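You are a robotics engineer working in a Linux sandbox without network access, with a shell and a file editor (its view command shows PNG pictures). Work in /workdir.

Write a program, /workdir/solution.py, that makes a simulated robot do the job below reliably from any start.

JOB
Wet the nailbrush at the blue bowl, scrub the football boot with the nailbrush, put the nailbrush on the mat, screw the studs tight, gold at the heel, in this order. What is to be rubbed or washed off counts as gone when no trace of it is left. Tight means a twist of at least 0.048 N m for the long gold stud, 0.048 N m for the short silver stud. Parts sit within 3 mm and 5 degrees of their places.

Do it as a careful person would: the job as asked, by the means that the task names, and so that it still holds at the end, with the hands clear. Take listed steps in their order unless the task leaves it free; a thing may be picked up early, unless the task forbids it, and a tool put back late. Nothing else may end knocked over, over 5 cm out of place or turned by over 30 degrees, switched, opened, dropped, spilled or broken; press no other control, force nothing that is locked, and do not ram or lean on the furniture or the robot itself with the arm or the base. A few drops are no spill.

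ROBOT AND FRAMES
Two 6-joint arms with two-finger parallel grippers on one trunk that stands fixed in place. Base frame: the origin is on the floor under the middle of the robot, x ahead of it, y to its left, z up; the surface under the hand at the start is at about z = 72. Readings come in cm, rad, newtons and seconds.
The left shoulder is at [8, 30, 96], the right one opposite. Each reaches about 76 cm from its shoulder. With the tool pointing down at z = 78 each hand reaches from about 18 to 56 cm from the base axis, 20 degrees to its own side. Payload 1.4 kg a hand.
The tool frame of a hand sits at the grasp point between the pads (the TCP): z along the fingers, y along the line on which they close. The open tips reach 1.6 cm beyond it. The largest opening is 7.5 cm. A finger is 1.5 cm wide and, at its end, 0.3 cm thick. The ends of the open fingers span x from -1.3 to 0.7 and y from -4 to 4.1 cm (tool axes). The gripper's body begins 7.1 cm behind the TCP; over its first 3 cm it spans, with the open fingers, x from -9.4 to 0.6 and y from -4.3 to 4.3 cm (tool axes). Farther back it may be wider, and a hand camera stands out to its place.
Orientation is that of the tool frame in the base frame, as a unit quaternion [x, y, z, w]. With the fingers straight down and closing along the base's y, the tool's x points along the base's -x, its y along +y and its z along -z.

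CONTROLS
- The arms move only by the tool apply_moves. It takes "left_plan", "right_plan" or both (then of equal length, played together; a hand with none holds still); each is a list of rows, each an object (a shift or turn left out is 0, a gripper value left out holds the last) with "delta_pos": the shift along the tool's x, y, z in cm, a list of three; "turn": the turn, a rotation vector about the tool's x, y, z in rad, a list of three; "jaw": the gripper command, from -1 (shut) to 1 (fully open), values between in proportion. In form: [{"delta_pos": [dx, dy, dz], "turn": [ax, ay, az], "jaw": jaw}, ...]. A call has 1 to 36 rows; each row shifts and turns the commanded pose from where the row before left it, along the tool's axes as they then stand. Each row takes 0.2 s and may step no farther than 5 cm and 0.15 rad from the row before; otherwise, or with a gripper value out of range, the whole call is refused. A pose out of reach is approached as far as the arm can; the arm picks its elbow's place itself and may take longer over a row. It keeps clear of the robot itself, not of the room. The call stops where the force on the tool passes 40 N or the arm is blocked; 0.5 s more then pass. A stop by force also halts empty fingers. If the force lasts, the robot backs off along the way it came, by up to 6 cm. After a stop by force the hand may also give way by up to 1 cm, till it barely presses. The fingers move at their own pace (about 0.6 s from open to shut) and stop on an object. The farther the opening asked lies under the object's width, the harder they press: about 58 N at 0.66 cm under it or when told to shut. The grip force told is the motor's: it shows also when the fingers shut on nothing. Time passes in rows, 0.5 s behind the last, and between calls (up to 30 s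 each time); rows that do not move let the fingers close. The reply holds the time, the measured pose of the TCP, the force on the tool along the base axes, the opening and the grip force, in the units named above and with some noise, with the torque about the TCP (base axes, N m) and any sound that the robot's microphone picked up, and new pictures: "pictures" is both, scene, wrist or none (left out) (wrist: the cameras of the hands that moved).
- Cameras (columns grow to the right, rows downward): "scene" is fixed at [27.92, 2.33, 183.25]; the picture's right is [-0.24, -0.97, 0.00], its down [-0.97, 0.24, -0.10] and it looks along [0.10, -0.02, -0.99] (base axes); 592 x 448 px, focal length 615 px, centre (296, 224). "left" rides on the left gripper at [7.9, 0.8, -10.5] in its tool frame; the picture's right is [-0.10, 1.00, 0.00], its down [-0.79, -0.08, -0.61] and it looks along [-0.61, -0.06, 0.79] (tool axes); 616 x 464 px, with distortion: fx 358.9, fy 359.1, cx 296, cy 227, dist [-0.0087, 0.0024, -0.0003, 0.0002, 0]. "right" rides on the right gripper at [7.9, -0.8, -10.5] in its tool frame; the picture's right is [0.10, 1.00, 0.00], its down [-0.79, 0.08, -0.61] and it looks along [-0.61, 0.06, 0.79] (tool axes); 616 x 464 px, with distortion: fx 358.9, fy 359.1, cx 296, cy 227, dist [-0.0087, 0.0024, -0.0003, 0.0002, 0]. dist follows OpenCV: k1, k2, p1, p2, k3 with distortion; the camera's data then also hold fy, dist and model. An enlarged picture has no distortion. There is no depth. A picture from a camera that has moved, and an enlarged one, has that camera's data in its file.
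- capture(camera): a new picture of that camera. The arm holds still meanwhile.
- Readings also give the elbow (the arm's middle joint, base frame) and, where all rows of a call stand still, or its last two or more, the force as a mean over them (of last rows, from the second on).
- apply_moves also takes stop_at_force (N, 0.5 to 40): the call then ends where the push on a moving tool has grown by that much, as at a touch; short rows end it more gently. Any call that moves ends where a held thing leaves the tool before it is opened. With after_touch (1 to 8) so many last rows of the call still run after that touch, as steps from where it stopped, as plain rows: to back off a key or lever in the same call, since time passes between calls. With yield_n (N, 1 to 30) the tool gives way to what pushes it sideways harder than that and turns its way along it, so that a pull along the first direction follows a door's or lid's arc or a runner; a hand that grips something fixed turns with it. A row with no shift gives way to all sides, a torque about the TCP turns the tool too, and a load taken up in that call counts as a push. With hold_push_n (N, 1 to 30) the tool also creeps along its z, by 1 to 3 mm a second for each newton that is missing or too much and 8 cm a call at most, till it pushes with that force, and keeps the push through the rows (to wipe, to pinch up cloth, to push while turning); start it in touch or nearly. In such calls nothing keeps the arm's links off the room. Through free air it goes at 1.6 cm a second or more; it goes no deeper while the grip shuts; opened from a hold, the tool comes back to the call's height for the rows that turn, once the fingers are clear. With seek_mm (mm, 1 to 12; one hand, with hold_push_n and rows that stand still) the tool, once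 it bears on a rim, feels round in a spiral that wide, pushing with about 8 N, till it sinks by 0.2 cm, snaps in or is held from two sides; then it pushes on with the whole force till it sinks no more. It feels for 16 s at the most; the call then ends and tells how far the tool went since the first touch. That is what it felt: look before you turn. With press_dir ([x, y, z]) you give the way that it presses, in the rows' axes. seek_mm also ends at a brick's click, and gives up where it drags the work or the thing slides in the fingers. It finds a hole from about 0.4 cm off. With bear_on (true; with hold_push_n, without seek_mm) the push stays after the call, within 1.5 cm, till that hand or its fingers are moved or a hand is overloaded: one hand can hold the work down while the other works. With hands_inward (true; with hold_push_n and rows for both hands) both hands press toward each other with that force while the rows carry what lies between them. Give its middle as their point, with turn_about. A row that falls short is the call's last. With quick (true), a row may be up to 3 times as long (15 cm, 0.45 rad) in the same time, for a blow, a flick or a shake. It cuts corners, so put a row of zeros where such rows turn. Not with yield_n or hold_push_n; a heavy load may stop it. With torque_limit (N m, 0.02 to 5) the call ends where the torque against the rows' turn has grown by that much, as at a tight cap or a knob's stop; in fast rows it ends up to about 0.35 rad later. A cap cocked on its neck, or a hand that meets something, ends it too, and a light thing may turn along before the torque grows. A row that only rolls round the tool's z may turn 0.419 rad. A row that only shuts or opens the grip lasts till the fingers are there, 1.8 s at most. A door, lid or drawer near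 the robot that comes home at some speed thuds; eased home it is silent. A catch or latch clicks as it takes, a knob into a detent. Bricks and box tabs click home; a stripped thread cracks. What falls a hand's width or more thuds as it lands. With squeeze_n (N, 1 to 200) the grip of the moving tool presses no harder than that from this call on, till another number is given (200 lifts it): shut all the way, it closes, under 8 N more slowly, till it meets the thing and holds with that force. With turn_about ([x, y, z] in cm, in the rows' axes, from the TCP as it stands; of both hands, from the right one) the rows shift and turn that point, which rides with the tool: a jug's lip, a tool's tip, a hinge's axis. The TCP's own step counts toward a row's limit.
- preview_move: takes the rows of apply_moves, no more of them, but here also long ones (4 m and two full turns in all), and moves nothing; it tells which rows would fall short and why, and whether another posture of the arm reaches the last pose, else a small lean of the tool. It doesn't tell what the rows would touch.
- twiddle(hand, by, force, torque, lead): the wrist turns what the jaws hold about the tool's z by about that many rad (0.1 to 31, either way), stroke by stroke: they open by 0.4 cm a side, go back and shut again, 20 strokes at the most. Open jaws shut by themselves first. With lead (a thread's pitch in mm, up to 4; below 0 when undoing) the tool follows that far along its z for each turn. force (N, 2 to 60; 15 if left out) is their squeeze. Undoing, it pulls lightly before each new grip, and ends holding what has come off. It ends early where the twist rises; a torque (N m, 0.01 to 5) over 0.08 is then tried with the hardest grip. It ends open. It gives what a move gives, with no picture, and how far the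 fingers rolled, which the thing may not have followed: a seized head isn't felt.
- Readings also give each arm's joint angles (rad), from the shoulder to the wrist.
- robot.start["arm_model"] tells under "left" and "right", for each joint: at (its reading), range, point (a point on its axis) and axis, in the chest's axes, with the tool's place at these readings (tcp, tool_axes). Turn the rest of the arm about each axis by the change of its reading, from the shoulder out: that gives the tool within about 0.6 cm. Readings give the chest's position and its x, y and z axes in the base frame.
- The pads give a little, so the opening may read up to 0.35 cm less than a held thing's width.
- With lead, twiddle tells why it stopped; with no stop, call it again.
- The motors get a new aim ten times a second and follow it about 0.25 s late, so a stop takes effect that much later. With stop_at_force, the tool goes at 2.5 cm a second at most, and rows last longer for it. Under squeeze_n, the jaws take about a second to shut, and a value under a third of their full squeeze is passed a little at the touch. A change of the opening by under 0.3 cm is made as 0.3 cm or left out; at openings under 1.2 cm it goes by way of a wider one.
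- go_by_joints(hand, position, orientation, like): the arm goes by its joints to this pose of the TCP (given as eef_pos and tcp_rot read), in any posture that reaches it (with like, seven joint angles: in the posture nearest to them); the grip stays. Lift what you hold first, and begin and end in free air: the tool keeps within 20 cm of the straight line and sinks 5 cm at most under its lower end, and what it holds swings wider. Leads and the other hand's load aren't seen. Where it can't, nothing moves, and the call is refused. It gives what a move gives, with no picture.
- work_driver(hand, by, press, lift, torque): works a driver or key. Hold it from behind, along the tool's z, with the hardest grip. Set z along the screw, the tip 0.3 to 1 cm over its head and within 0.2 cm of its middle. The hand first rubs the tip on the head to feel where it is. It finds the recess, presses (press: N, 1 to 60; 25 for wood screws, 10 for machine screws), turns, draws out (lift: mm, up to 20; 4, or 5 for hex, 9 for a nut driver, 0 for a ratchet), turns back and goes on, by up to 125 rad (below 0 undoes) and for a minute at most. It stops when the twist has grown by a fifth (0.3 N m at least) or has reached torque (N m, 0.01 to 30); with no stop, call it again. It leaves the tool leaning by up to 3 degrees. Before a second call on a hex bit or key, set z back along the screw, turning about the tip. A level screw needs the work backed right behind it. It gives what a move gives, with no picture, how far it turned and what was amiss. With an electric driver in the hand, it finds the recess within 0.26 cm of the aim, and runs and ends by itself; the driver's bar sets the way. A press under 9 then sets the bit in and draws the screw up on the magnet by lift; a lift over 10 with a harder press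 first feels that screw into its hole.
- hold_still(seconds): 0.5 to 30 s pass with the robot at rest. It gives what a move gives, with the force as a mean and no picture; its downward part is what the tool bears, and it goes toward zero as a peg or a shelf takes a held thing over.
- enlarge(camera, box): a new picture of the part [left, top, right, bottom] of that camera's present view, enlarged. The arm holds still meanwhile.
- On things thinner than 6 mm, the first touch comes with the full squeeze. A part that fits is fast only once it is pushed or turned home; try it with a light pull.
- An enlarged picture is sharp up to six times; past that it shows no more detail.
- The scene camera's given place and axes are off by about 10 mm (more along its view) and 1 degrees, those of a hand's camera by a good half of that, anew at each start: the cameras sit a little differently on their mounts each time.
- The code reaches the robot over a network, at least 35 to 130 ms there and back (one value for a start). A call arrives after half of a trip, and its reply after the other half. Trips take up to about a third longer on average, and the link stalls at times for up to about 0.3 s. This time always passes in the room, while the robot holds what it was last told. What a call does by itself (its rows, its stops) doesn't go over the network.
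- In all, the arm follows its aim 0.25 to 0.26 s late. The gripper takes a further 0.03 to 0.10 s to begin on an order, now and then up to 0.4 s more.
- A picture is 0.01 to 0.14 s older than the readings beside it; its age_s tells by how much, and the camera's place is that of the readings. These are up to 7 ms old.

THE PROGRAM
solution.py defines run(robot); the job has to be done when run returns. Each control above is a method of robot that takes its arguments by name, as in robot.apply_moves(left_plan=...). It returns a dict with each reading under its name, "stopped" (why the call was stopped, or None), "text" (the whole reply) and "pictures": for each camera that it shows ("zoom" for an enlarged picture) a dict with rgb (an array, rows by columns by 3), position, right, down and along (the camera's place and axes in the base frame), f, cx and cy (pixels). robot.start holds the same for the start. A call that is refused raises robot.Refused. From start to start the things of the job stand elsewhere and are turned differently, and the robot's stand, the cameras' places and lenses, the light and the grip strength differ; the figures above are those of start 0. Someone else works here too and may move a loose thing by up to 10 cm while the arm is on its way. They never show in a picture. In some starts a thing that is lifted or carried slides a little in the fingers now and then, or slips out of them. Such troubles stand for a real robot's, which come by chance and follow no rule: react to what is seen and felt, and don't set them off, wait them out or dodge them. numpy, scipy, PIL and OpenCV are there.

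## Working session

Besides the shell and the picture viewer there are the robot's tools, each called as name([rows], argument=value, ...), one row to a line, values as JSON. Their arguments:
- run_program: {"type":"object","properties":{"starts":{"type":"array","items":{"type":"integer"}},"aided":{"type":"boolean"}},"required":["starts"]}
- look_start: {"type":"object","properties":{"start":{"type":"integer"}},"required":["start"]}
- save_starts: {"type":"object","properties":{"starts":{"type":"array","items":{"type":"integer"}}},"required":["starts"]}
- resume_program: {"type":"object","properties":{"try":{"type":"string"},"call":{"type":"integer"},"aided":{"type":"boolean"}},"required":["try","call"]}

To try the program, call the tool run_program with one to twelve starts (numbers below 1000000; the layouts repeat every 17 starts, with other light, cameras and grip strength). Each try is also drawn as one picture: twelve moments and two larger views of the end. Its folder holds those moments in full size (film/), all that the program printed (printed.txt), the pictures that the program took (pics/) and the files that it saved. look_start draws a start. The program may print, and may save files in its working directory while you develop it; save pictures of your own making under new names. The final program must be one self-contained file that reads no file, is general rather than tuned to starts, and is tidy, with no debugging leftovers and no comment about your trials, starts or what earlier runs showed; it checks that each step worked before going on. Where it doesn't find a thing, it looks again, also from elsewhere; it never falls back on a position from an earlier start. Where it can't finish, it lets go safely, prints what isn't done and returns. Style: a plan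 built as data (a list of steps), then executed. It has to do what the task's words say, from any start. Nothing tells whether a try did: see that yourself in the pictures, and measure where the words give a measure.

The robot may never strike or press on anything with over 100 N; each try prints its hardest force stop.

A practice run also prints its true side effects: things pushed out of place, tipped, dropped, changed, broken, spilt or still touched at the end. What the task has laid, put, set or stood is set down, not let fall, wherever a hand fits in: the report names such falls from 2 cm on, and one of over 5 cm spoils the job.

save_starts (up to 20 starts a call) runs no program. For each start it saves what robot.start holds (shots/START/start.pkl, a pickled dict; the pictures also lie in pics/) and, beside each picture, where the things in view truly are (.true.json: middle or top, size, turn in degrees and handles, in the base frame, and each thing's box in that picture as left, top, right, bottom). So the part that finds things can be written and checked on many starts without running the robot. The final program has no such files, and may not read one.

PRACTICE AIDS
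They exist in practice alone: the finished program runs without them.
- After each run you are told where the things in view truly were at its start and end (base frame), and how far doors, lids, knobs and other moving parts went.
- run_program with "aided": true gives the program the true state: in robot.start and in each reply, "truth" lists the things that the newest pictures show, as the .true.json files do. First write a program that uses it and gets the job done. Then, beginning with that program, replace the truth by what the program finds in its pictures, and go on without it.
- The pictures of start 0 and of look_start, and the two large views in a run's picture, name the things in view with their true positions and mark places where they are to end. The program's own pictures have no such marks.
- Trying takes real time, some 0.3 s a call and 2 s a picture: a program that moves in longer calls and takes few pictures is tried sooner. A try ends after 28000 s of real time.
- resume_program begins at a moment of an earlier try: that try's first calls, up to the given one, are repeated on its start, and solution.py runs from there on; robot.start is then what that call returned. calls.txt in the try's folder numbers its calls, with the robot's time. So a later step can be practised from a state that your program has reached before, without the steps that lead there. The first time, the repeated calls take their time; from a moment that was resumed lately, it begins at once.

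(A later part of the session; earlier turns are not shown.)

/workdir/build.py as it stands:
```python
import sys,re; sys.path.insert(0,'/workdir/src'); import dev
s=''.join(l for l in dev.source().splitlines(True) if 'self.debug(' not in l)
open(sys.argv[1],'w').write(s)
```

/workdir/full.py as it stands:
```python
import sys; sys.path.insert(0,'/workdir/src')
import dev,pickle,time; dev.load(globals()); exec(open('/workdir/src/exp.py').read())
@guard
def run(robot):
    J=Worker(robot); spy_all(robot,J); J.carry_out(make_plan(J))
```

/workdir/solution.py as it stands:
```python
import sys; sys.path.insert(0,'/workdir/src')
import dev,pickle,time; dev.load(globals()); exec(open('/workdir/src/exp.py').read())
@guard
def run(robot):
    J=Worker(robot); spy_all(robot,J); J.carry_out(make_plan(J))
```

```bash
cd /workdir; cat src/p7_wash.py
```

```text
# ---------------------------------------------------------------- washing

PINCH = np.array([0, 0, 0.8])             # the point between the pads that goes to the middle of the brush's back
DIP = 3.5                                 # how far the bristles go below the rim
SOLE_LANES, SOLE_ENDS = (0.0, 1.0, -1.0), (-10.2, 11.7)
SCRUB_FORCE, SCRUB_DRAG = 3.0, 0.4        # N, and the share of it that moves the brush along


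def standing_brush(foot, yaw, pitch=0.0):
    R = spin(UP, yaw) @ spin((0, 1, 0), pitch)
    return Brush(foot + BRUSH[2] * R[:, 2], R)


def raised(pose, height, up=UP):
    return pose[0] + height * up, pose[1]


def brush_grips(brush):
    """Tool poses that take a brush from above, each with its drawback: across its back, or from back to bristles."""
    if abs(brush.R[2, 1]) > abs(brush.axis[2]):
        up, centre, rises = brush.R[:, 1], brush.p - BRUSH[2] / 2 * brush.axis, (0.2, 0.7)
    else:
        up, centre, rises = brush.axis, brush.middle, (-0.15,) if brush.axis[2] > 0 else (0.2, 0.6)
    up = up * np.sign(up[2])
    for end, lean, shift, rise in itertools.product((1, -1), np.arange(-10, 61, 5) * DEG, (0, -1.5, -3, -4), rises):
        along = end * brush.R[:, 0]
        R = np.array([along, np.cross(up, along), up]).T @ attitude(0, lean)
        drawback = -0.25 * shift + 1.2 * max(0, abs(lean - 0.65) - 0.15) + rise - rises[0]
        yield (centre + rise * up + shift * along - R @ PINCH, R), drawback


def squared(held):
    """A brush in the tool's frame as the shut jaws leave it; held across its back, with its x pointing away from the wrist."""
    across = np.array([0, 1.0, 0])
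    if abs(held.axis[1]) > 0.7:
        along, axis = unit(held.R[:, 0] * (1 - across)), across * np.sign(held.axis[1])
        return held.placed(held.p * (1 - across) + BRUSH[2] / 2 * axis, np.array([along, np.cross(axis, along), axis]).T)
    axis = unit(held.axis * (1 - across))
    return held.placed(held.p * (1 - across), np.array([np.cross(across, axis), across, axis]).T)


def usable(held):
    """Whether a brush is held with its bristles free and away from the hand."""
    return held.axis[2] < -0.1


def firm(held):
    """Whether the pads still cover enough of the brush's back."""
    return (PINCH - held.middle) @ held.axis < 0.4


class Washer(Surveyor):
    """Wets the brush, scrubs the sole and puts the brush away."""

    def __init__(self, robot):
        super().__init__(robot)
        self.known = {}

    # -- plans

    def best_setting(self, arm, held, places, lift, opening=BRUSH[1], skip=()):
        """Of some (brush, drawback) pairs the one that an arm reaches with most ease, and that ease."""
        skip = (self.scene.brush, *skip)
        poses = [held.holder(brush) for brush, _ in places]
        room = np.min([self.scene.room(arm, [raised(pose, up) for pose in poses], opening, skip) for up in (-0.3, lift)], 0)
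        ease = np.where(room > 0.15, np.minimum(room, 1.2) + 2 - [drawback for _, drawback in places], -1.0)
        return places[ease.argmax()][0], ease.max()

    def dips(self, arm):
        bowl = self.scene.bowl
        for turn, pitch in itertools.product(np.arange(-45, 46, 15) * DEG, np.array([0, -5, -10, 5]) * DEG):
            brush = standing_brush(bowl.p - DIP * UP, heading(bowl.p - arm.base) + turn, pitch)
            yield brush.placed(brush.p + (bowl.p - brush.middle) * [1, 1, 0], brush.R), 0.2 * abs(turn) + 6 * abs(pitch)

    def stows(self):
        mat = self.scene.mat
        for turn, along in itertools.product(np.arange(-180, 180, 10) * DEG, np.arange(-4, 4.1, 1.0)):
            reach = abs(spin(UP, turn)[:2, :2]) @ BRUSH[:2] / 2 + [abs(along), 0]
            yield (standing_brush(mat.p + along * mat.R[:, 0], heading(mat.R[:, 0]) + turn),
                   0.15 * abs(along) + 0.6 * np.clip(reach + 1.0 - MAT / 2, 0, None).sum())

    def lanes(self, arm, held):
        """The heading at which an arm scrubs the whole sole with most ease, and that ease."""
        boot = self.scene.boot
        ends = boot.world([(x, y, 0) for x in SOLE_LANES[1:] for y in SOLE_ENDS])
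        yaws = heading(boot.p - arm.base) + np.arange(-60, 61, 10) * DEG
        poses = [raised(held.holder(standing_brush(end, yaw)), up) for yaw in yaws for end in ends for up in (-0.3, 2.5)]
        room = self.scene.room(arm, poses, BRUSH[1], (self.scene.brush,)).reshape(len(yaws), -1).min(1)
        ease = np.where(room > 0.15, np.minimum(room, 1.2) + 2 - 0.5 * abs(np.sin(yaws - boot.yaw)), -1.0)
        return yaws[ease.argmax()], ease.max()

    def ease(self, arm, held, use):
        """How well a grip serves a use: one of the arm's own, or (the arm to take over, its uses)."""
        if use == "pass":
            return self.best_pass(arm, held)[0]
        if use == "dip":
            return self.best_setting(arm, held, list(self.dips(arm)), 7)[1]
        if use == "stow":
            return self.best_setting(arm, held, list(self.stows()), 3, 6.0)[1]
        if use == "scrub":
            return self.lanes(arm, held)[1]
        return self.best_setting(arm, held, self.relays(*use), 3, 6.0)[1]

    def best_grip(self, arm, brush, uses):
        """The grip (pose and opening) on a brush that serves some uses best, and how well."""
        grips, best = list(brush_grips(brush)), (None, -1.0)
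        for opening in (FULL_OPENING, 5.4):
            room = np.min([self.scene.room(arm, [raised(pose, up) for pose, _ in grips], min(opening, 7.0), (self.scene.brush,))
                           for up in (0, 2, 4)], 0)
            worth = np.where(room > 0.15, np.minimum(room, 1.2) + 2 - [drawback for _, drawback in grips], -1.0)
            for i in np.argsort(-worth):
                if worth[i] <= max(best[1], 0):
                    break
                held, ease = squared(brush.seen_from(grips[i][0])), worth[i]
                for use in uses if usable(held) else ["pass"]:
                    if ease > best[1]:
                        key = arm.side, use, *np.round(np.r_[held.p, held.axis], 1)
                            self.known[key] = self.ease(arm, held, use)
                        ease = min(ease, self.known[key] - grips[i][1])
                best = max(best, ((grips[i][0], opening), ease), key=lambda b: b[1])
            if best[1] > 0:
                break
        return best

    def best_pass(self, giver, held):
        """How the other hand best takes a brush over in the air: the ease, the brush there, and the brush in that hand."""
        taker, scene, model = self.other(giver), self.scene, standing_brush(np.zeros(3), 0.0)
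        giving, spheres = held.holder(model), np.vstack([hand_spheres(width, taker.mount[0][1]) for width in (BRUSH[1], 6.5)])
        solids = hand_solids(giving, BRUSH[1]) + hand_solids(giving, 5.5) + wrist_solids(giving)
        grips = []
        for (p, R), drawback in brush_grips(model):
            gap = min((solid_distance(p + up * UP + spheres[:, :3] @ R.T, solids) - spheres[:, 3]).min() for up in (0, 3))
            grips += [((p, R), min(gap, 1.2) + 2 - drawback)] if gap > 0.4 else []
        angles = np.arange(-180, 180, 22.5) * DEG
        turns = spin(UP, angles)[:, None, None] @ spin((0, 1, 0), [-0.5, 0, 0.5])[:, None] @ spin((1, 0, 0), angles)
        turns = turns.reshape(-1, 3, 3)
        places = scene.boot.world(list(itertools.product((-15, -7, 1), (-30, -22, -14, -6), (-3, 3, 9))))
        places, turns = np.repeat(places, len(turns), 0), np.tile(turns, (len(places), 1, 1))

        def postures(arm, pose, chosen):
            return arm.joints(places[chosen] + turns[chosen] @ pose[0], turns[chosen] @ pose[1])

        def roomy(arm, poses, chosen):
            for pose in poses:
                chosen = chosen[arm.chain.margin(postures(arm, pose, chosen)) > 0.06]
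            return chosen

        best = -1.0, None, None
        reached = roomy(giver, (giving, raised(giving, -6, giving[1][:, 2])), np.arange(len(places)))
        for grip, worth in sorted(grips, key=lambda grip: -grip[1])[:12:2]:
            chosen = roomy(taker, (grip, raised(grip, 4)), reached) if worth > best[0] else []
            if len(chosen):
                chosen = chosen[np.argsort(places[chosen, 2], kind="stable")][::1 + len(chosen) // 200]
                mine, theirs = postures(giver, giving, chosen), postures(taker, grip, chosen)
                links = giver.chain.forward(mine)[2][:, 2:, None] - taker.chain.forward(theirs)[2][:, None, 2:]
                room = np.min([scene.clearance(giver, mine, 5.5, held, (scene.brush,)) - 2,
                               scene.clearance(taker, theirs, 6.5, None, (scene.brush,)) - 2,
                               np.linalg.norm(links, axis=3).min((1, 2)) - 20], 0)
                margin = np.minimum(giver.chain.margin(mine), taker.chain.margin(theirs))
                drawback = 0.04 * (places[chosen, 2] - scene.table - 11) + 3 * np.clip(0.2 - margin, 0, 1)
                ease = np.where(room > 0, worth - drawback, -1.0)
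                i = chosen[ease.argmax()]
                best = max(best, (ease.max(), model.carried((places[i], turns[i])), model.seen_from(grip)), key=lambda b: b[0])
        return best

    def relays(self, taker, uses):
        """Places on the sole, or else on the mat, from which an arm can take the brush over for its uses."""
        if (taker, uses) not in self.known:
            scene, places = self.scene, []
            feet = [(scene.boot.world([0, y, 0]), 0.0) for y in (-8, -5)]
            feet += [(scene.mat.p + y * scene.mat.R[:, 0], 0.5) for y in (-3, 0, 3)]
            for (foot, drawback), yaw in itertools.product(feet, np.arange(-90, 90, 15) * DEG):
                brush = standing_brush(foot, yaw)
                ease = self.best_grip(taker, brush, uses)[1]
                places += [(standing_brush(foot, yaw + end), 3.2 - ease + drawback if ease > 0 else 9) for end in (0, np.pi)]
            self.known[taker, uses] = places
        return self.known[taker, uses]

    # -- handling

    def lost_brush(self, arm):
        """Whether the brush has left a hand; if so, take it to lie below and get the hand out of the way."""
        if not isinstance(arm.held, Brush) or abs(arm.opening - BRUSH[1]) < 0.6:
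            return False
        brush, arm.held, self.scene.searched = arm.load(), None, False
        self.scene.brush = standing_brush(np.r_[brush.middle[:2], self.scene.ground(brush.middle)], heading(brush.R[:, 0]))
        arm.set_opening(5.4)
        arm.rise(np.clip(self.scene.brush.p[2] + 6 - arm.pose()[0][2], 0.5, 6))
        return True

    def feel_brush(self, arm):
        """Make sure that the brush is still in the hand, and see how it has turned or slid there; the picture."""
        view = arm.view(self.robot.capture(camera=arm.side)["pictures"][arm.side])
        if self.lost_brush(arm):
            raise Trouble("the brush left the hand")
        (p, R), guess, closing = arm.pose(), arm.load(), abs(arm.held.R[1]) > 0.7
        silhouettes = [Silhouette(view, guess.middle, radius=12)]
        doubts = [np.r_[np.where(closing, 0.02, slide), np.where(closing, 0.1, 0.003)] for slide in (0.005, 0.3)]
        seen, slid = (fit_brush(guess, silhouettes, doubt, p + R @ PINCH) for doubt in doubts)
        seen = slid if slid.score > seen.score + 0.02 else seen
        self.scene.brush, arm.held = None, squared(seen.seen_from(arm.pose())) if seen.score > 0.5 else arm.held
        return view

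    def grasp_brush(self, arm, pose, opening, up=UP):
        """Come down on the brush along a direction, and shut the jaws on it."""
        scene, held = self.scene, self.scene.brush.seen_from(pose)
        arm.set_opening(opening)
        scene.travel(arm, raised(pose, 4, up))
        for height in (0.8, 0):
            if not self.see_brush(arm) or np.linalg.norm(held.holder(scene.brush)[0] - pose[0]) > 2.5:
                raise Trouble("the brush is not where it was")
            arm.line(raised(held.holder(scene.brush), height, up), step=1.2)
        self.see_brush(arm)
        arm.set_opening(0, rest=6, squeeze_n=60)
        if abs(arm.opening - BRUSH[1]) > 0.6:
            arm.set_opening(opening, rest=4)
            arm.line(raised(arm.pose(), 4, up), step=1.2)
            raise Trouble("the jaws missed the brush")
        arm.held, scene.brush = squared(scene.brush.seen_from(arm.pose())), None

    def take_brush(self, arm, grip):
        self.grasp_brush(arm, *grip)
        arm.rise(3)
        self.feel_brush(arm)

    def pass_brush(self, giver):
        """Have the other hand take a brush that is held the wrong way round."""
        taker, scene = self.other(giver), self.scene
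        _, brush, held = self.best_pass(giver, giver.held)
        if brush is None:
            raise Trouble("the brush cannot be passed from hand to hand")
        self.park(taker)
        scene.travel(giver, giver.held.holder(brush))
        giver.relax()
        self.feel_brush(giver)
        scene.brush = giver.load()
        self.grasp_brush(taker, held.holder(scene.brush), 6.5, scene.brush.axis)
        giver.held = None
        giver.set_opening(5.5, rest=4)
        giver.line(raised(giver.pose(), -6, giver.pose()[1][:, 2]), step=1.2)
        self.park(giver)

    def set_brush(self, arm, place):
        self.scene.travel(arm, raised(arm.held.holder(place), 3))
        self.feel_brush(arm)
        arm.line(raised(arm.held.holder(place), -0.6), step=0.8, rest=2)
        arm.relax()
        brush, arm.held = arm.load(), None
        self.scene.brush = standing_brush(np.r_[brush.foot[:2], place.foot[2]], heading(brush.R[:, 0]))
        arm.set_opening(6.0, rest=3)
        arm.rise(4)
        arm.set_opening(FULL_OPENING)

    def pick_brush(self, choices):
        """Find the brush and take it by the first of some choices that can be had: a hand, and lists of uses for its grip."""
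        scene = self.scene

        def choose():
            for hand, wanted in choices:
                grips = [self.best_grip(hand, scene.brush, uses) for uses in wanted]
                grip, ease = grips[0] if grips[0][1] > max(0, grips[-1][1] - 0.6) else grips[-1]
                if ease > 0:
                    return hand, grip
            return (self.left if scene.brush.p[1] > 0 else self.right), None

        looker = self.find_brush(choose()[0])
        among_studs = box_distance(scene.boot.local(scene.brush.middle), *STUD_AREA) < 5
        if among_studs and scene.brush.p[2] < scene.boot.p[2] and not scene.searched:
            self.survey()
            looker = None
        hand, grip = choose()
        if hand is not looker:
            self.find_brush(hand)
            hand, grip = choose()
        if grip is None:
            raise Trouble("the brush cannot be taken")
        self.park(self.other(hand))
        self.take_brush(hand, grip)

    def hold_brush(self, arm, use, wish=()):
        """Get the brush into a hand in a grip that serves a use, and if it can be, a further one."""
        other, options, relay = self.other(arm), [(use, *wish), (use,)], [((arm, (use,)),)]
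        for _ in range(8):
            holder = arm if arm.held else other if other.held else None
            if holder is None:
                self.pick_brush([(arm, options), (other, relay), (arm, relay)])
                continue
            self.feel_brush(holder)
            if not usable(holder.held):
                self.pass_brush(holder)
                continue
            if holder is arm and firm(arm.held) and self.ease(arm, arm.held, use) > 0:
                return
            choices = [self.best_setting(holder, holder.held, self.relays(arm, uses), 3, 6.0) for uses in options]
            place, ease = choices[0] if choices[0][1] > choices[1][1] - 0.6 else choices[1]
            if ease <= 0:
                raise Trouble("there is no place to pass the brush on")
            self.park(self.other(holder))
            self.set_brush(holder, place)
        raise Trouble("no grip on the brush will serve")

    # -- steps

    def wet_brush(self):
        arm, scene = self.right, self.scene
        if not self.left.held:
            self.locate(arm, "bowl")
        self.hold_brush(arm, "dip", [(self.left, ("scrub",))])
        self.park(self.left)
        place = self.best_setting(arm, arm.held, list(self.dips(arm)), 7)[0]
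        for height in (7.5, 4.5):
            bowl = scene.bowl.p
            scene.travel(arm, raised(arm.held.holder(place), height))
            dry = self.feel_brush(arm)
            dry.solids.append(arm.load().solid())
            if not self.see_bowl(dry, 1.0) or np.linalg.norm(scene.bowl.p - bowl) > 2.5:
                raise Trouble("the bowl is not where it was")
            place = place.placed(place.p + scene.bowl.p - bowl, place.R)
        pose, before = arm.held.holder(place), bristle_tone(dry, arm.load())
        for depth in (0, 0.4):
            arm.line(raised(pose, 4), step=1)
            arm.settle(raised(pose, 4), PINCH, (0.15, 0.15, 0.3), tries=2)
            arm.line(raised(pose, -depth), step=0.6, rest=12)
            under = scene.bowl.p[2] - arm.load().foot[2] > DIP - 0.3
            arm.line(raised(pose, 4.5), step=0.6, rest=12)
            if bristle_tone(self.feel_brush(arm), arm.load()) < 0.85 * before or (under and depth):
                return
        raise Trouble("the bristles did not get wet")

    def mud_left(self, arm):
        """Area (square cm) of the sole that looks stained from every side; a shadow moves with the hand."""
        boot, grain = self.scene.boot, 0.1
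        local = np.stack(np.meshgrid(np.arange(-5.5, 5.5, grain), np.arange(-12, 12.5, grain), [0], indexing="ij"), -1)[:, :, 0]
        bare = sole_distance(local[..., 0], local[..., 1]) < -1.1
        bare &= np.linalg.norm(local[..., None, :] - SOCKETS, axis=-1).min(-1) > 1.3
        points, stained, used = boot.world(local), bare.copy(), []
        while len(used) < 4 and stained.sum() > 10:
            doubtful = points[stained][::1 + stained.sum() // 150]
            shown = self.visit(arm, doubtful, (22, 27, 33), used)
            part = doubtful[shown] if shown.any() else doubtful
            view = arm.zoom((part.min(0) + part.max(0)) / 2, 1.4 * np.linalg.norm(np.ptp(part, axis=0)) + 8)
            seen = view.shows(points.reshape(-1, 3), [arm.load().solid()]).reshape(bare.shape)
            seen = (bare & ndimage.binary_erosion(seen, iterations=7, border_value=1)).astype(np.float32)
            tone = np.log(view.colours(points, grain).mean(-1) + 5)
            tone = cv2.GaussianBlur(tone * seen, (0, 0), 2) / np.maximum(cv2.GaussianBlur(seen, (0, 0), 2), 1e-6)
            clean = cv2.erode(cv2.dilate(tone * seen, np.ones((31, 31))) + 9 * (1 - seen), np.ones((31, 31)))
            stained &= (seen == 0) | (clean - tone > 0.03)
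        return stained.sum() * grain ** 2

    def scrub_round(self, arm, force):
        self.hold_brush(arm, "scrub", ["stow"])
        self.park(self.right)
        boot, yaw = self.scene.boot, self.lanes(arm, arm.held)[0]

        def at(x, y, height=0.0):
            return raised(arm.held.holder(standing_brush(boot.world([x, y, 0]), yaw)), height)

        self.scene.travel(arm, at(0, 0, 2.5))
        self.feel_brush(arm)
        if not firm(arm.held):
            raise Trouble("the brush has slid in the fingers")
        arm.resync()
        poses = between(arm.pose(), at(0, 0), 0.8)
        forces = [np.zeros(3)] * len(poses)
        for x, y in [*itertools.product(SOLE_LANES * 3, SOLE_ENDS), (0, 0)]:
            stroke = between(poses[-1], at(x, y), 2.2)
            forces += [force * (SCRUB_DRAG * unit(stroke[-1][0] - poses[-1][0]) - UP)] * len(stroke)
            poses += stroke
        arm.push(poses + between(poses[-1], at(0, 0, 2.5), 0.9), forces + [np.zeros(3)] * 4, arm.held.foot)
        self.feel_brush(arm)

    def scrub(self):
        """Scrub till no mud shows, and one round more; wet the brush again if the mud stays."""
        arm, force, mud = self.left, SCRUB_FORCE, np.inf
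        for _ in range(5):
            self.scrub_round(arm, force)
            before, mud = mud, self.mud_left(arm)
            if mud <= 0.1:
                return self.scrub_round(arm, force)
            if mud > 0.6 * before:
                force = min(1.2 * force, 1.45 * SCRUB_FORCE)
        self.wet_brush()
        raise Trouble("some mud is left")

    def stow_brush(self):
        arm = self.left if self.left.held and self.ease(self.left, self.left.held, "stow") > 2 else self.right
        self.hold_brush(arm, "stow")
        self.locate(arm, "mat")
        self.set_brush(arm, self.best_setting(arm, arm.held, list(self.stows()), 3, 6.0)[0])
        if not self.brush_on_mat(arm):
            raise Trouble("the brush is not on the mat")

    def brush_on_mat(self, arm):
        self.find_brush(arm)
        brush, mat = self.scene.brush, self.scene.mat
        return rectangle(MAT)(*((brush.spheres()[:, :3] - mat.p) @ mat.R).T[:2]).max() <= 0

    def check_brush(self):
        """See that the brush still lies on the mat, and put it back if it does not."""
        if not (self.left.held or self.right.held):
            self.locate(self.right, "mat")
            if self.brush_on_mat(self.right):
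                return
        self.stow_brush()


def bristle_tone(view, brush):
    """Brightness of the bristles at the near end of a held brush, against that of its back."""
    def tone(low, high):
        y, z = np.meshgrid(np.linspace(-1, 1, 60), np.linspace(low, high, 20))
        return np.percentile(view.colours(brush.p + np.stack([0 * y - 4.7, y, z], -1) @ brush.R.T, 0.02)[..., 0], 70)

    return tone(-3.1, -2.4) / tone(-1.3, -0.6)
```

```bash
cd /workdir; cat src/p1_core.py src/p3_boot.py
```

```text
"""Wash a football boot with a nailbrush and screw its six studs in.

The scene camera gives rough places; all else is measured with the hand cameras, after each arm has been calibrated on
the boot's sockets. Lengths are in cm and angles in rad, in the base frame. A pose is a pair: place and rotation matrix.
The plan is the list of steps in make_plan, at the end of the file.
"""
import collections
import copy
import heapq
import itertools

import cv2
import numpy as np
from scipy import ndimage
from scipy.linalg import block_diag
from scipy.optimize import least_squares
from scipy.spatial.transform import Rotation
from scipy.special import ndtr

UP = np.array([0.0, 0.0, 1.0])
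DEG = np.pi / 180


class Trouble(Exception):
    """A step could not be done."""


class Stopped(Trouble):
    """The robot ended a move early."""


# ---------------------------------------------------------------- geometry

def unit(v):
    v = np.asarray(v, float)
    return v / np.linalg.norm(v, axis=-1, keepdims=True)


def wrap(angle, period=2 * np.pi):
    return (angle + period / 2) % period - period / 2


def spin(axis, angle):
    """Rotation matrices about one unit axis, for one angle or an array of them."""
    x, y, z = axis
    k = np.array([[0, -z, y], [z, 0, -x], [-y, x, 0]], float)
    a = np.asarray(angle, float)[..., None, None]
    return np.eye(3) + np.sin(a) * k + (1 - np.cos(a)) * (k @ k)


def from_vector(v):
    return Rotation.from_rotvec(v).as_matrix()


def to_vector(R):
    return Rotation.from_matrix(R).as_rotvec()


def attitude(yaw, lean):
    """Tool axes with a level closing line; lean > 0 points the fingers toward yaw, camera underneath."""
    return spin(UP, yaw) @ spin((0, -1, 0), lean) @ np.diag([-1.0, 1.0, -1.0])


def heading(v):
    return np.arctan2(v[..., 1], v[..., 0])


def level(yaw):
    yaw = np.asarray(yaw, float)
    return np.stack([np.cos(yaw), np.sin(yaw), 0 * yaw], -1)


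def between(a, b, step=4.0, turn=0.13, about=(0, 0, 0)):
    """Poses after a up to b; the tool point `about` goes in a straight line."""
    (p0, R0), (p1, R1) = a, b
    s0, s1 = p0 + R0 @ about, p1 + R1 @ about
    v = to_vector(R0.T @ R1)
    n = max(1, int(np.ceil(max(np.linalg.norm(s1 - s0) / step, np.linalg.norm(v) / turn))))
    t = np.arange(1, n + 1)[:, None] / n
    R = R0 @ from_vector(t * v)
    return list(zip(s0 + t * (s1 - s0) - R @ about, R))


def stack(poses):
    return np.array([p for p, _ in poses]), np.array([R for _, R in poses])


def hidden(points, eye, solid):
    """Which points a convex solid (plane normals, offsets) hides from the eye."""
    normals, offsets = solid
    outside, rate = points @ normals.T - offsets, (eye - points) @ normals.T
    t = -outside / np.where(abs(rate) < 1e-9, 1e-9, rate)
    return np.where(rate < 0, t, 0).max(1).clip(0) < np.where(rate >= 0, t, 1).min(1).clip(None, 1)


def block(pose, low, high):
    """A box as a convex solid."""
    normals = np.vstack([pose[1].T, -pose[1].T])
    return normals, normals @ pose[0] + np.r_[high, -np.asarray(low)]


def solid_distance(points, solids):
    """About how far points lie outside the nearest of some convex solids."""
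    return np.min([((points @ normals.T - offsets) / np.linalg.norm(normals, axis=1)).max(-1)
                   for normals, offsets in solids], 0)


def crossing(eyes, places):
    """The point nearest to the lines of sight from some eyes to some places, and near the places."""
    across = [np.eye(3) - 0.999 * np.outer(ray, ray) for ray in unit(np.subtract(places, eyes))]
    return np.linalg.solve(sum(across), sum(a @ place for a, place in zip(across, places)))


# ---------------------------------------------------------------- cameras

class View:
    """A picture with the pose and lens of its camera, and the solids that hide parts of it."""

    def __init__(self, picture, pose=None, solids=()):
        self.rgb, self.solids = picture["rgb"], list(solids)
        self.focal = np.array([picture["f"], picture.get("fy", picture["f"])])
        self.centre = np.array([picture["cx"], picture["cy"]])
        self.dist = np.array(picture.get("dist", np.zeros(5)), float)
        u, _, vt = np.linalg.svd(np.array([picture[k] for k in ("right", "down", "along")], float).T)
        self.p, self.R = pose or (np.array(picture["position"], float), u @ vt)
        self.size = np.array(self.rgb.shape[1::-1])

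    def _bend(self, xy):
        r2 = np.minimum((xy ** 2).sum(-1, keepdims=True), 2.0)
        return 1 + self.dist[0] * r2 + self.dist[1] * r2 ** 2

    def pixels(self, points):
        d = (np.asarray(points, float) - self.p) @ self.R
        xy = d[..., :2] / np.maximum(d[..., 2:], 0.1)
        return xy * self._bend(xy) * self.focal + self.centre

    def slopes(self, pixels):
        xy = (np.asarray(pixels, float) - self.centre) / self.focal
        return xy / self._bend(xy)

    def rays(self, pixels):
        xy = self.slopes(pixels)
        return unit(np.concatenate([xy, np.ones_like(xy[..., :1])], -1)) @ self.R.T

    def on_plane(self, pixels, z):
        d = self.rays(pixels)
        return self.p + d * (z - self.p[2]) / np.minimum(d[..., 2:], -1e-3)

    def inside(self, pixels, border=0):
        return ((pixels >= border) & (pixels <= self.size - 1 - border)).all(-1)

    def shows(self, points, solids=()):
        keep = self.inside(self.pixels(points), 3) & ((points - self.p) @ self.R[:, 2] > 1)
        for solid in (*self.solids, *solids):
            keep[keep] = ~hidden(points[keep], self.p, solid)
        return keep

    def colours(self, points, grain):
        """Colours at a sheet of points that lie `grain` cm apart."""
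        blur = np.clip(0.4 * grain * self.focal[0] / np.linalg.norm(points.mean((0, 1)) - self.p), 0.5, 2.5)
        at = self.pixels(points).astype(np.float32)
        return cv2.remap(cv2.GaussianBlur(self.rgb.astype(np.float32), (0, 0), blur), at[..., 0], at[..., 1],
                         cv2.INTER_LINEAR, borderMode=cv2.BORDER_REPLICATE)

    def scale(self, point):
        """Pixels per cm at a point."""
        return self.focal[0] / ((point - self.p) @ self.R[:, 2])


# ---------------------------------------------------------------- arm kinematics

class Chain:
    """Nominal kinematics: a swivel, three parallel joints and a two-axis wrist."""

    def __init__(self, model, chest):
        self.index = [i for i, (lo, hi) in enumerate(model["range"]) if hi > lo]
        self.home = np.array(model["at"])[self.index]
        self.range = np.array(model["range"])[self.index]
        self.points = np.array(model["point"])[self.index] + chest
        self.axes = unit(np.array(model["axis"])[self.index])
        self.tcp = np.array(model["tcp"]) + chest
        u, _, vt = np.linalg.svd(np.array(model["tool_axes"]).T)
        self.tool = u @ vt
        P, A = self.points, self.axes
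        self.wrist = P[4] + A[4] * ((P[5] - P[4]) @ A[4])
        self.out = np.cross(A[1], UP)

    def forward(self, q):
        """TCP, tool axes, joint points and joint axes; q may hold many postures."""
        q = np.asarray(q, float)
        R, t = np.eye(3), np.zeros(3)
        points, axes = [], []
        for i, (point, axis) in enumerate(zip(self.points, self.axes)):
            place = R @ point + t
            R = R @ spin(axis, q[..., i] - self.home[i])
            t = place - R @ point
            points.append(place + 0 * t)
            axes.append(R @ axis)
        return R @ self.tcp + t, R @ self.tool, np.stack(points, -2), np.stack(axes, -2)

    def jacobian(self, q, about=(0, 0, 0)):
        p, R, points, axes = self.forward(q)
        return np.vstack([np.cross(axes, p + R @ about - points).T, axes.T])

    def inverse(self, p, R):
        """Joint angles with the elbow up; NaN where the pose is out of reach."""
        P, A = self.points, self.axes

        def flat(v):
            return v @ self.out + 1j * v[..., 2]

        def swept(axis, a, b):
            return np.arctan2(np.cross(a, b) @ axis, (a * b).sum(-1) - (a @ axis) * (b @ axis))

        wrist = p + R @ (self.tool.T @ (self.wrist - self.tcp))
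        swivel = swept(A[0], self.wrist - P[0], wrist - P[0])
        back = spin(A[0], -swivel)
        rest = back @ R @ self.tool.T
        roll_axis = rest @ A[5]
        side = np.cross(A[4], A[5]) @ A[1]
        yaw = (np.arcsin(np.clip(roll_axis @ A[1], -1, 1)) - np.arcsin(A[5] @ A[1])) * np.sign(side)
        yawed = spin(A[4], yaw)
        pitch = swept(A[1], yawed @ A[5], roll_axis)
        pitched = spin(A[1], pitch)
        roll = swept(A[5], A[4], np.swapaxes(pitched @ yawed, -1, -2) @ rest @ A[4])
        wrist = (back @ (wrist - P[0])[..., None])[..., 0] + P[0]
        span = flat(wrist - pitched @ (self.wrist - P[3]) - P[1])
        upper, fore = flat(P[2] - P[1]), flat(P[3] - P[2])
        cosine = (abs(span) ** 2 - abs(upper) ** 2 - abs(fore) ** 2) / (2 * abs(upper) * abs(fore))
        fold = np.where(abs(cosine) < 1, np.arccos(np.clip(cosine, -1, 1)), np.nan)
        elbow = fold + np.angle(fore / upper)
        shoulder = np.angle((upper + fore * np.exp(-1j * elbow)) * np.conj(span))
        return self.home + np.stack([swivel, shoulder, elbow, wrap(pitch - shoulder - elbow), yaw, roll], -1)

    def margin(self, q):
        """How far (rad) a posture is from the joints' ends and from the stretched elbow."""
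        P = self.points
        straight = self.home[2] - np.arccos(unit(P[2] - P[1]) @ unit(P[3] - P[2]))
        room = np.minimum(q - self.range[:, 0], self.range[:, 1] - q) - [0, 0, 0, 0, 0.15, 0]
        return np.nan_to_num(np.minimum(room.min(-1), (q[..., 2] - straight - 0.3) / 4), nan=-1.0)

    def shoulder_load(self, q):
        """Rough gravity torque (N m) at the shoulder."""
        _, _, P, A = self.forward(q)
        lever = ((P - P[..., 1:2, :]) * np.cross(A[..., 1:2, :], UP)).sum(-1)
        return 0.098 * (1.1 * lever[..., 2] + 0.5 * lever[..., 3] + 1.4 * lever[..., 5])


# ---------------------------------------------------------------- the boot on its board

# Sizes of the workpiece, from the middle of the sole; y runs toward the heel.
SOCKETS = np.array([[2.01, 9.57, 0], [-2.07, 9.57, 0], [3.32, -2.88, 0],
                    [-2.94, -2.88, 0], [2.50, -8.55, 0], [-2.97, -8.55, 0]])
RACK, BOARD, TABLE = -12.6, -13.5, -14.4
RACK_HOLES = np.array([[-12.5, y, RACK] for y in np.arange(-12.5, 13, 5)])


def dark_spots(view, scale):
    """Middles of small black holes in a light surface that shows `scale` pixels to the cm."""
    shrink = min(1.0, 22 / scale)
    value = cv2.GaussianBlur(view.rgb.astype(np.float32), (0, 0), 0.6 / shrink).max(2)
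    value = cv2.resize(value, None, fx=shrink, fy=shrink, interpolation=cv2.INTER_LINEAR)
    light = cv2.morphologyEx(value, cv2.MORPH_CLOSE, cv2.getStructuringElement(cv2.MORPH_ELLIPSE, (25, 25)))
    _, labels, stats, _ = cv2.connectedComponentsWithStats(((value < 0.45 * light) & (light > 110)).astype(np.uint8))
    spots = []
    for i, (x, y, w, h, area) in enumerate(stats):
        if not (4 <= area <= 400 and view.inside(np.array([[x, y], [x + w, y + h]]), 5).all()):
            continue
        box = np.s_[y - 4:y + h + 4, x - 4:x + w + 4]
        blob = (labels[box] == i).astype(np.uint8)
        near, far = cv2.dilate(blob, np.ones((5, 5))), cv2.dilate(blob, np.ones((7, 7)))
        rim = value[box][far > near]
        if rim.min() > 90 and rim.std() < 0.13 * rim.mean() and value[box].min() < 0.8 * rim.min():
            weight = np.clip((0.9 - value[box] / np.median(rim)) / 0.5, 0, 1) * near
            spots.append(np.array(ndimage.center_of_mass(weight + 1e-6 * blob)[::-1]) + (x - 4, y - 4))
    return (np.array(spots).reshape(-1, 2) + 0.5) / shrink - 0.5


def camera_fit(view, points, slopes):
    """Camera pose that fits landmarks best, and the largest miss in pixels."""
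    def miss(x):
        d = (points - view.p - x[:3]) @ (from_vector(x[3:]) @ view.R)
        return np.r_[(d[:, :2] / d[:, 2:] - slopes).ravel() * view.focal[0], x[:3] * 0.03, x[3:]]

    fit = least_squares(miss, np.zeros(6), method="lm")
    return (view.p + fit.x[:3], from_vector(fit.x[3:]) @ view.R), abs(fit.fun[:-6]).max()


def match_pattern(pattern, found, fits):
    """Lay a flat pattern on found points; `fits(factor, shift)` says which layings are allowed."""
    model, spots = pattern @ [1, 1j], found @ [1, 1j]
    best = (np.inf, None)
    for (i, j), (a, b) in itertools.product(itertools.combinations(range(len(model)), 2),
                                            itertools.permutations(range(len(spots)), 2)):
        factor = (spots[a] - spots[b]) / (model[i] - model[j])
        laid = spots[a] + factor * (model - model[i])
        if fits(factor, (laid - model).mean()):
            gaps = abs(laid[:, None] - spots)
            cost = np.minimum(gaps.min(1), 0.9).sum()
            if cost < best[0]:
                best = cost, np.where(gaps.min(1) < 0.9, gaps.argmin(1), -1)
    return best[1]


def finger_tips(arm):
    """Both open fingertips in the hand camera; the fingers are what stayed dark in every picture."""
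    fine = cv2.resize(arm.brightest.astype(np.float32), None, fx=4, fy=4, interpolation=cv2.INTER_CUBIC)
    arm.lens.p, arm.lens.R = arm.camera()
    middle = 4 * arm.lens.pixels(TIP)[0]
    tips = []
    for side in (-1, 1):
        u, v = (4 * arm.lens.pixels(TIP + [0, side * FULL_OPENING / 2, 0])).astype(int)
        part = fine[v - 160:v + 280]
        labels = cv2.connectedComponents((part < (np.percentile(part[:, u - 200:u + 200], 70) + 50) / 2).astype(np.uint8))[1]
        root = labels[-1, u - 200:u + 200]
        if not root.any():
            return None
        rows, columns = np.nonzero(labels == np.bincount(root[root > 0]).argmax())
        height = np.where(side * (columns - middle) > 0, rows + side * 0.25 * columns, np.inf)
        top = height < height.min() + 12
        if not (150 < top.sum() < 520 and rows[top].min() > 0):
            return None
        tips.append((np.array([columns[top].mean(), rows[top].mean() + v - 160]) + 0.5) / 4 - 0.5)
    return arm.lens.slopes(np.array(tips))


class Boot:
    """The boot, sole up, with the board and the stud rack that it is mounted with."""

    def __init__(self, middle, yaw):
        self.stand(middle, yaw)

    def stand(self, middle, yaw):
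        self.p, self.R, self.yaw = np.array(middle, float), spin(UP, yaw), yaw
        self.sockets = self.world(SOCKETS)
        self.holes = self.world(RACK_HOLES)

    def world(self, points):
        return self.p + np.asarray(points, float) @ self.R.T

    def local(self, points):
        return (points - self.p) @ self.R

    def sight(self, arm, view):
        """Note the sockets and rack holes in a wrist picture as landmarks for the arm's calibration."""
        spots = dark_spots(view, view.scale(self.p))
        if len(spots) < 4:
            return False
        slopes, sockets = view.slopes(spots), self.sockets
        marks = np.vstack([sockets, self.holes])
        guess, fine = copy.copy(view), view.focal[0] / arm.lens.focal[0]
        if len(arm.sightings) < 3:
            size = np.linalg.norm(self.p - view.p)
            near = np.argsort(np.linalg.norm(spots - view.pixels(self.p), axis=1))[:16]
            pairs = match_pattern(view.slopes(view.pixels(sockets)) * size, slopes[near] * size,
                                  lambda factor, shift: abs(factor - 1) < 0.22 and abs(shift) < 7)
            if pairs is None or (pairs >= 0).sum() < 5:
                return False
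            (guess.p, guess.R), miss = camera_fit(view, sockets[pairs >= 0], slopes[near][pairs[pairs >= 0]])
            if miss > 1.0 * fine:
                return False
        gaps = np.linalg.norm(guess.pixels(marks)[:, None] - spots, axis=2)
        used = np.nonzero(gaps.min(1) < 13 * fine)[0]
        while len(used) >= 4:
            seen = slopes[gaps.argmin(1)[used]]
            (guess.p, guess.R), miss = camera_fit(view, marks[used], seen)
            if miss < 0.7 * fine:
                arm.sightings.append((arm.q, arm.sense, marks[used], seen, 0.15 / arm.lens.focal[0]))
                return True
            used = np.delete(used, np.linalg.norm(guess.slopes(guess.pixels(marks[used])) - seen, axis=1).argmax())
        return False
```

```bash
cd /workdir; cmp solution.py full.py && echo "wrapper kept as full.py"; cat src/smoke.py | head -60; cp -r src bak/src033; python3 build.py solution.py; python3 lint.py solution.py; wc solution.py; grep -n "debug\|open(" solution.py; cd /tmp/start3 && timeout 100 python3 /workdir/src/smoke.py | tail -5
```

```text
wrapper kept as full.py
import runpy,pickle,sys
class R:
    start=pickle.load(open('/workdir/shots/3/start.pkl','rb'))
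    class Refused(Exception): pass
    def _r(self,**k): return dict(self.start)
    apply_moves=go_by_joints=capture=enlarge=hold_still=_r
runpy.run_path('/workdir/solution.py')['run'](R())
undefined set()
unused globals {'ROUNDING'}
unused methods set()
stored never read set()
unknown attrs set()
long lines 0 128
  2684  16130 134219 solution.py
find the boot, the bowl, the brush and the mat: the left arm did not get there
clear the hands: the left arm did not get there
clear the hands: the left arm did not get there
clear the hands: the left arm did not get there
Not done: find the boot, the bowl, the brush and the mat; calibrate the left hand; calibrate the right hand; wet the brush at the bowl; scrub the boot; put the brush on the mat; calibrate the left hand for the studs; screw a silver stud tight in the far toe socket; screw a silver stud tight in the near toe socket; screw a silver stud tight in the far middle socket; screw a silver stud tight in the near middle socket; screw a gold stud tight in the far heel socket; screw a gold stud tight in the near heel socket; free the hands; leave the brush on the mat
```

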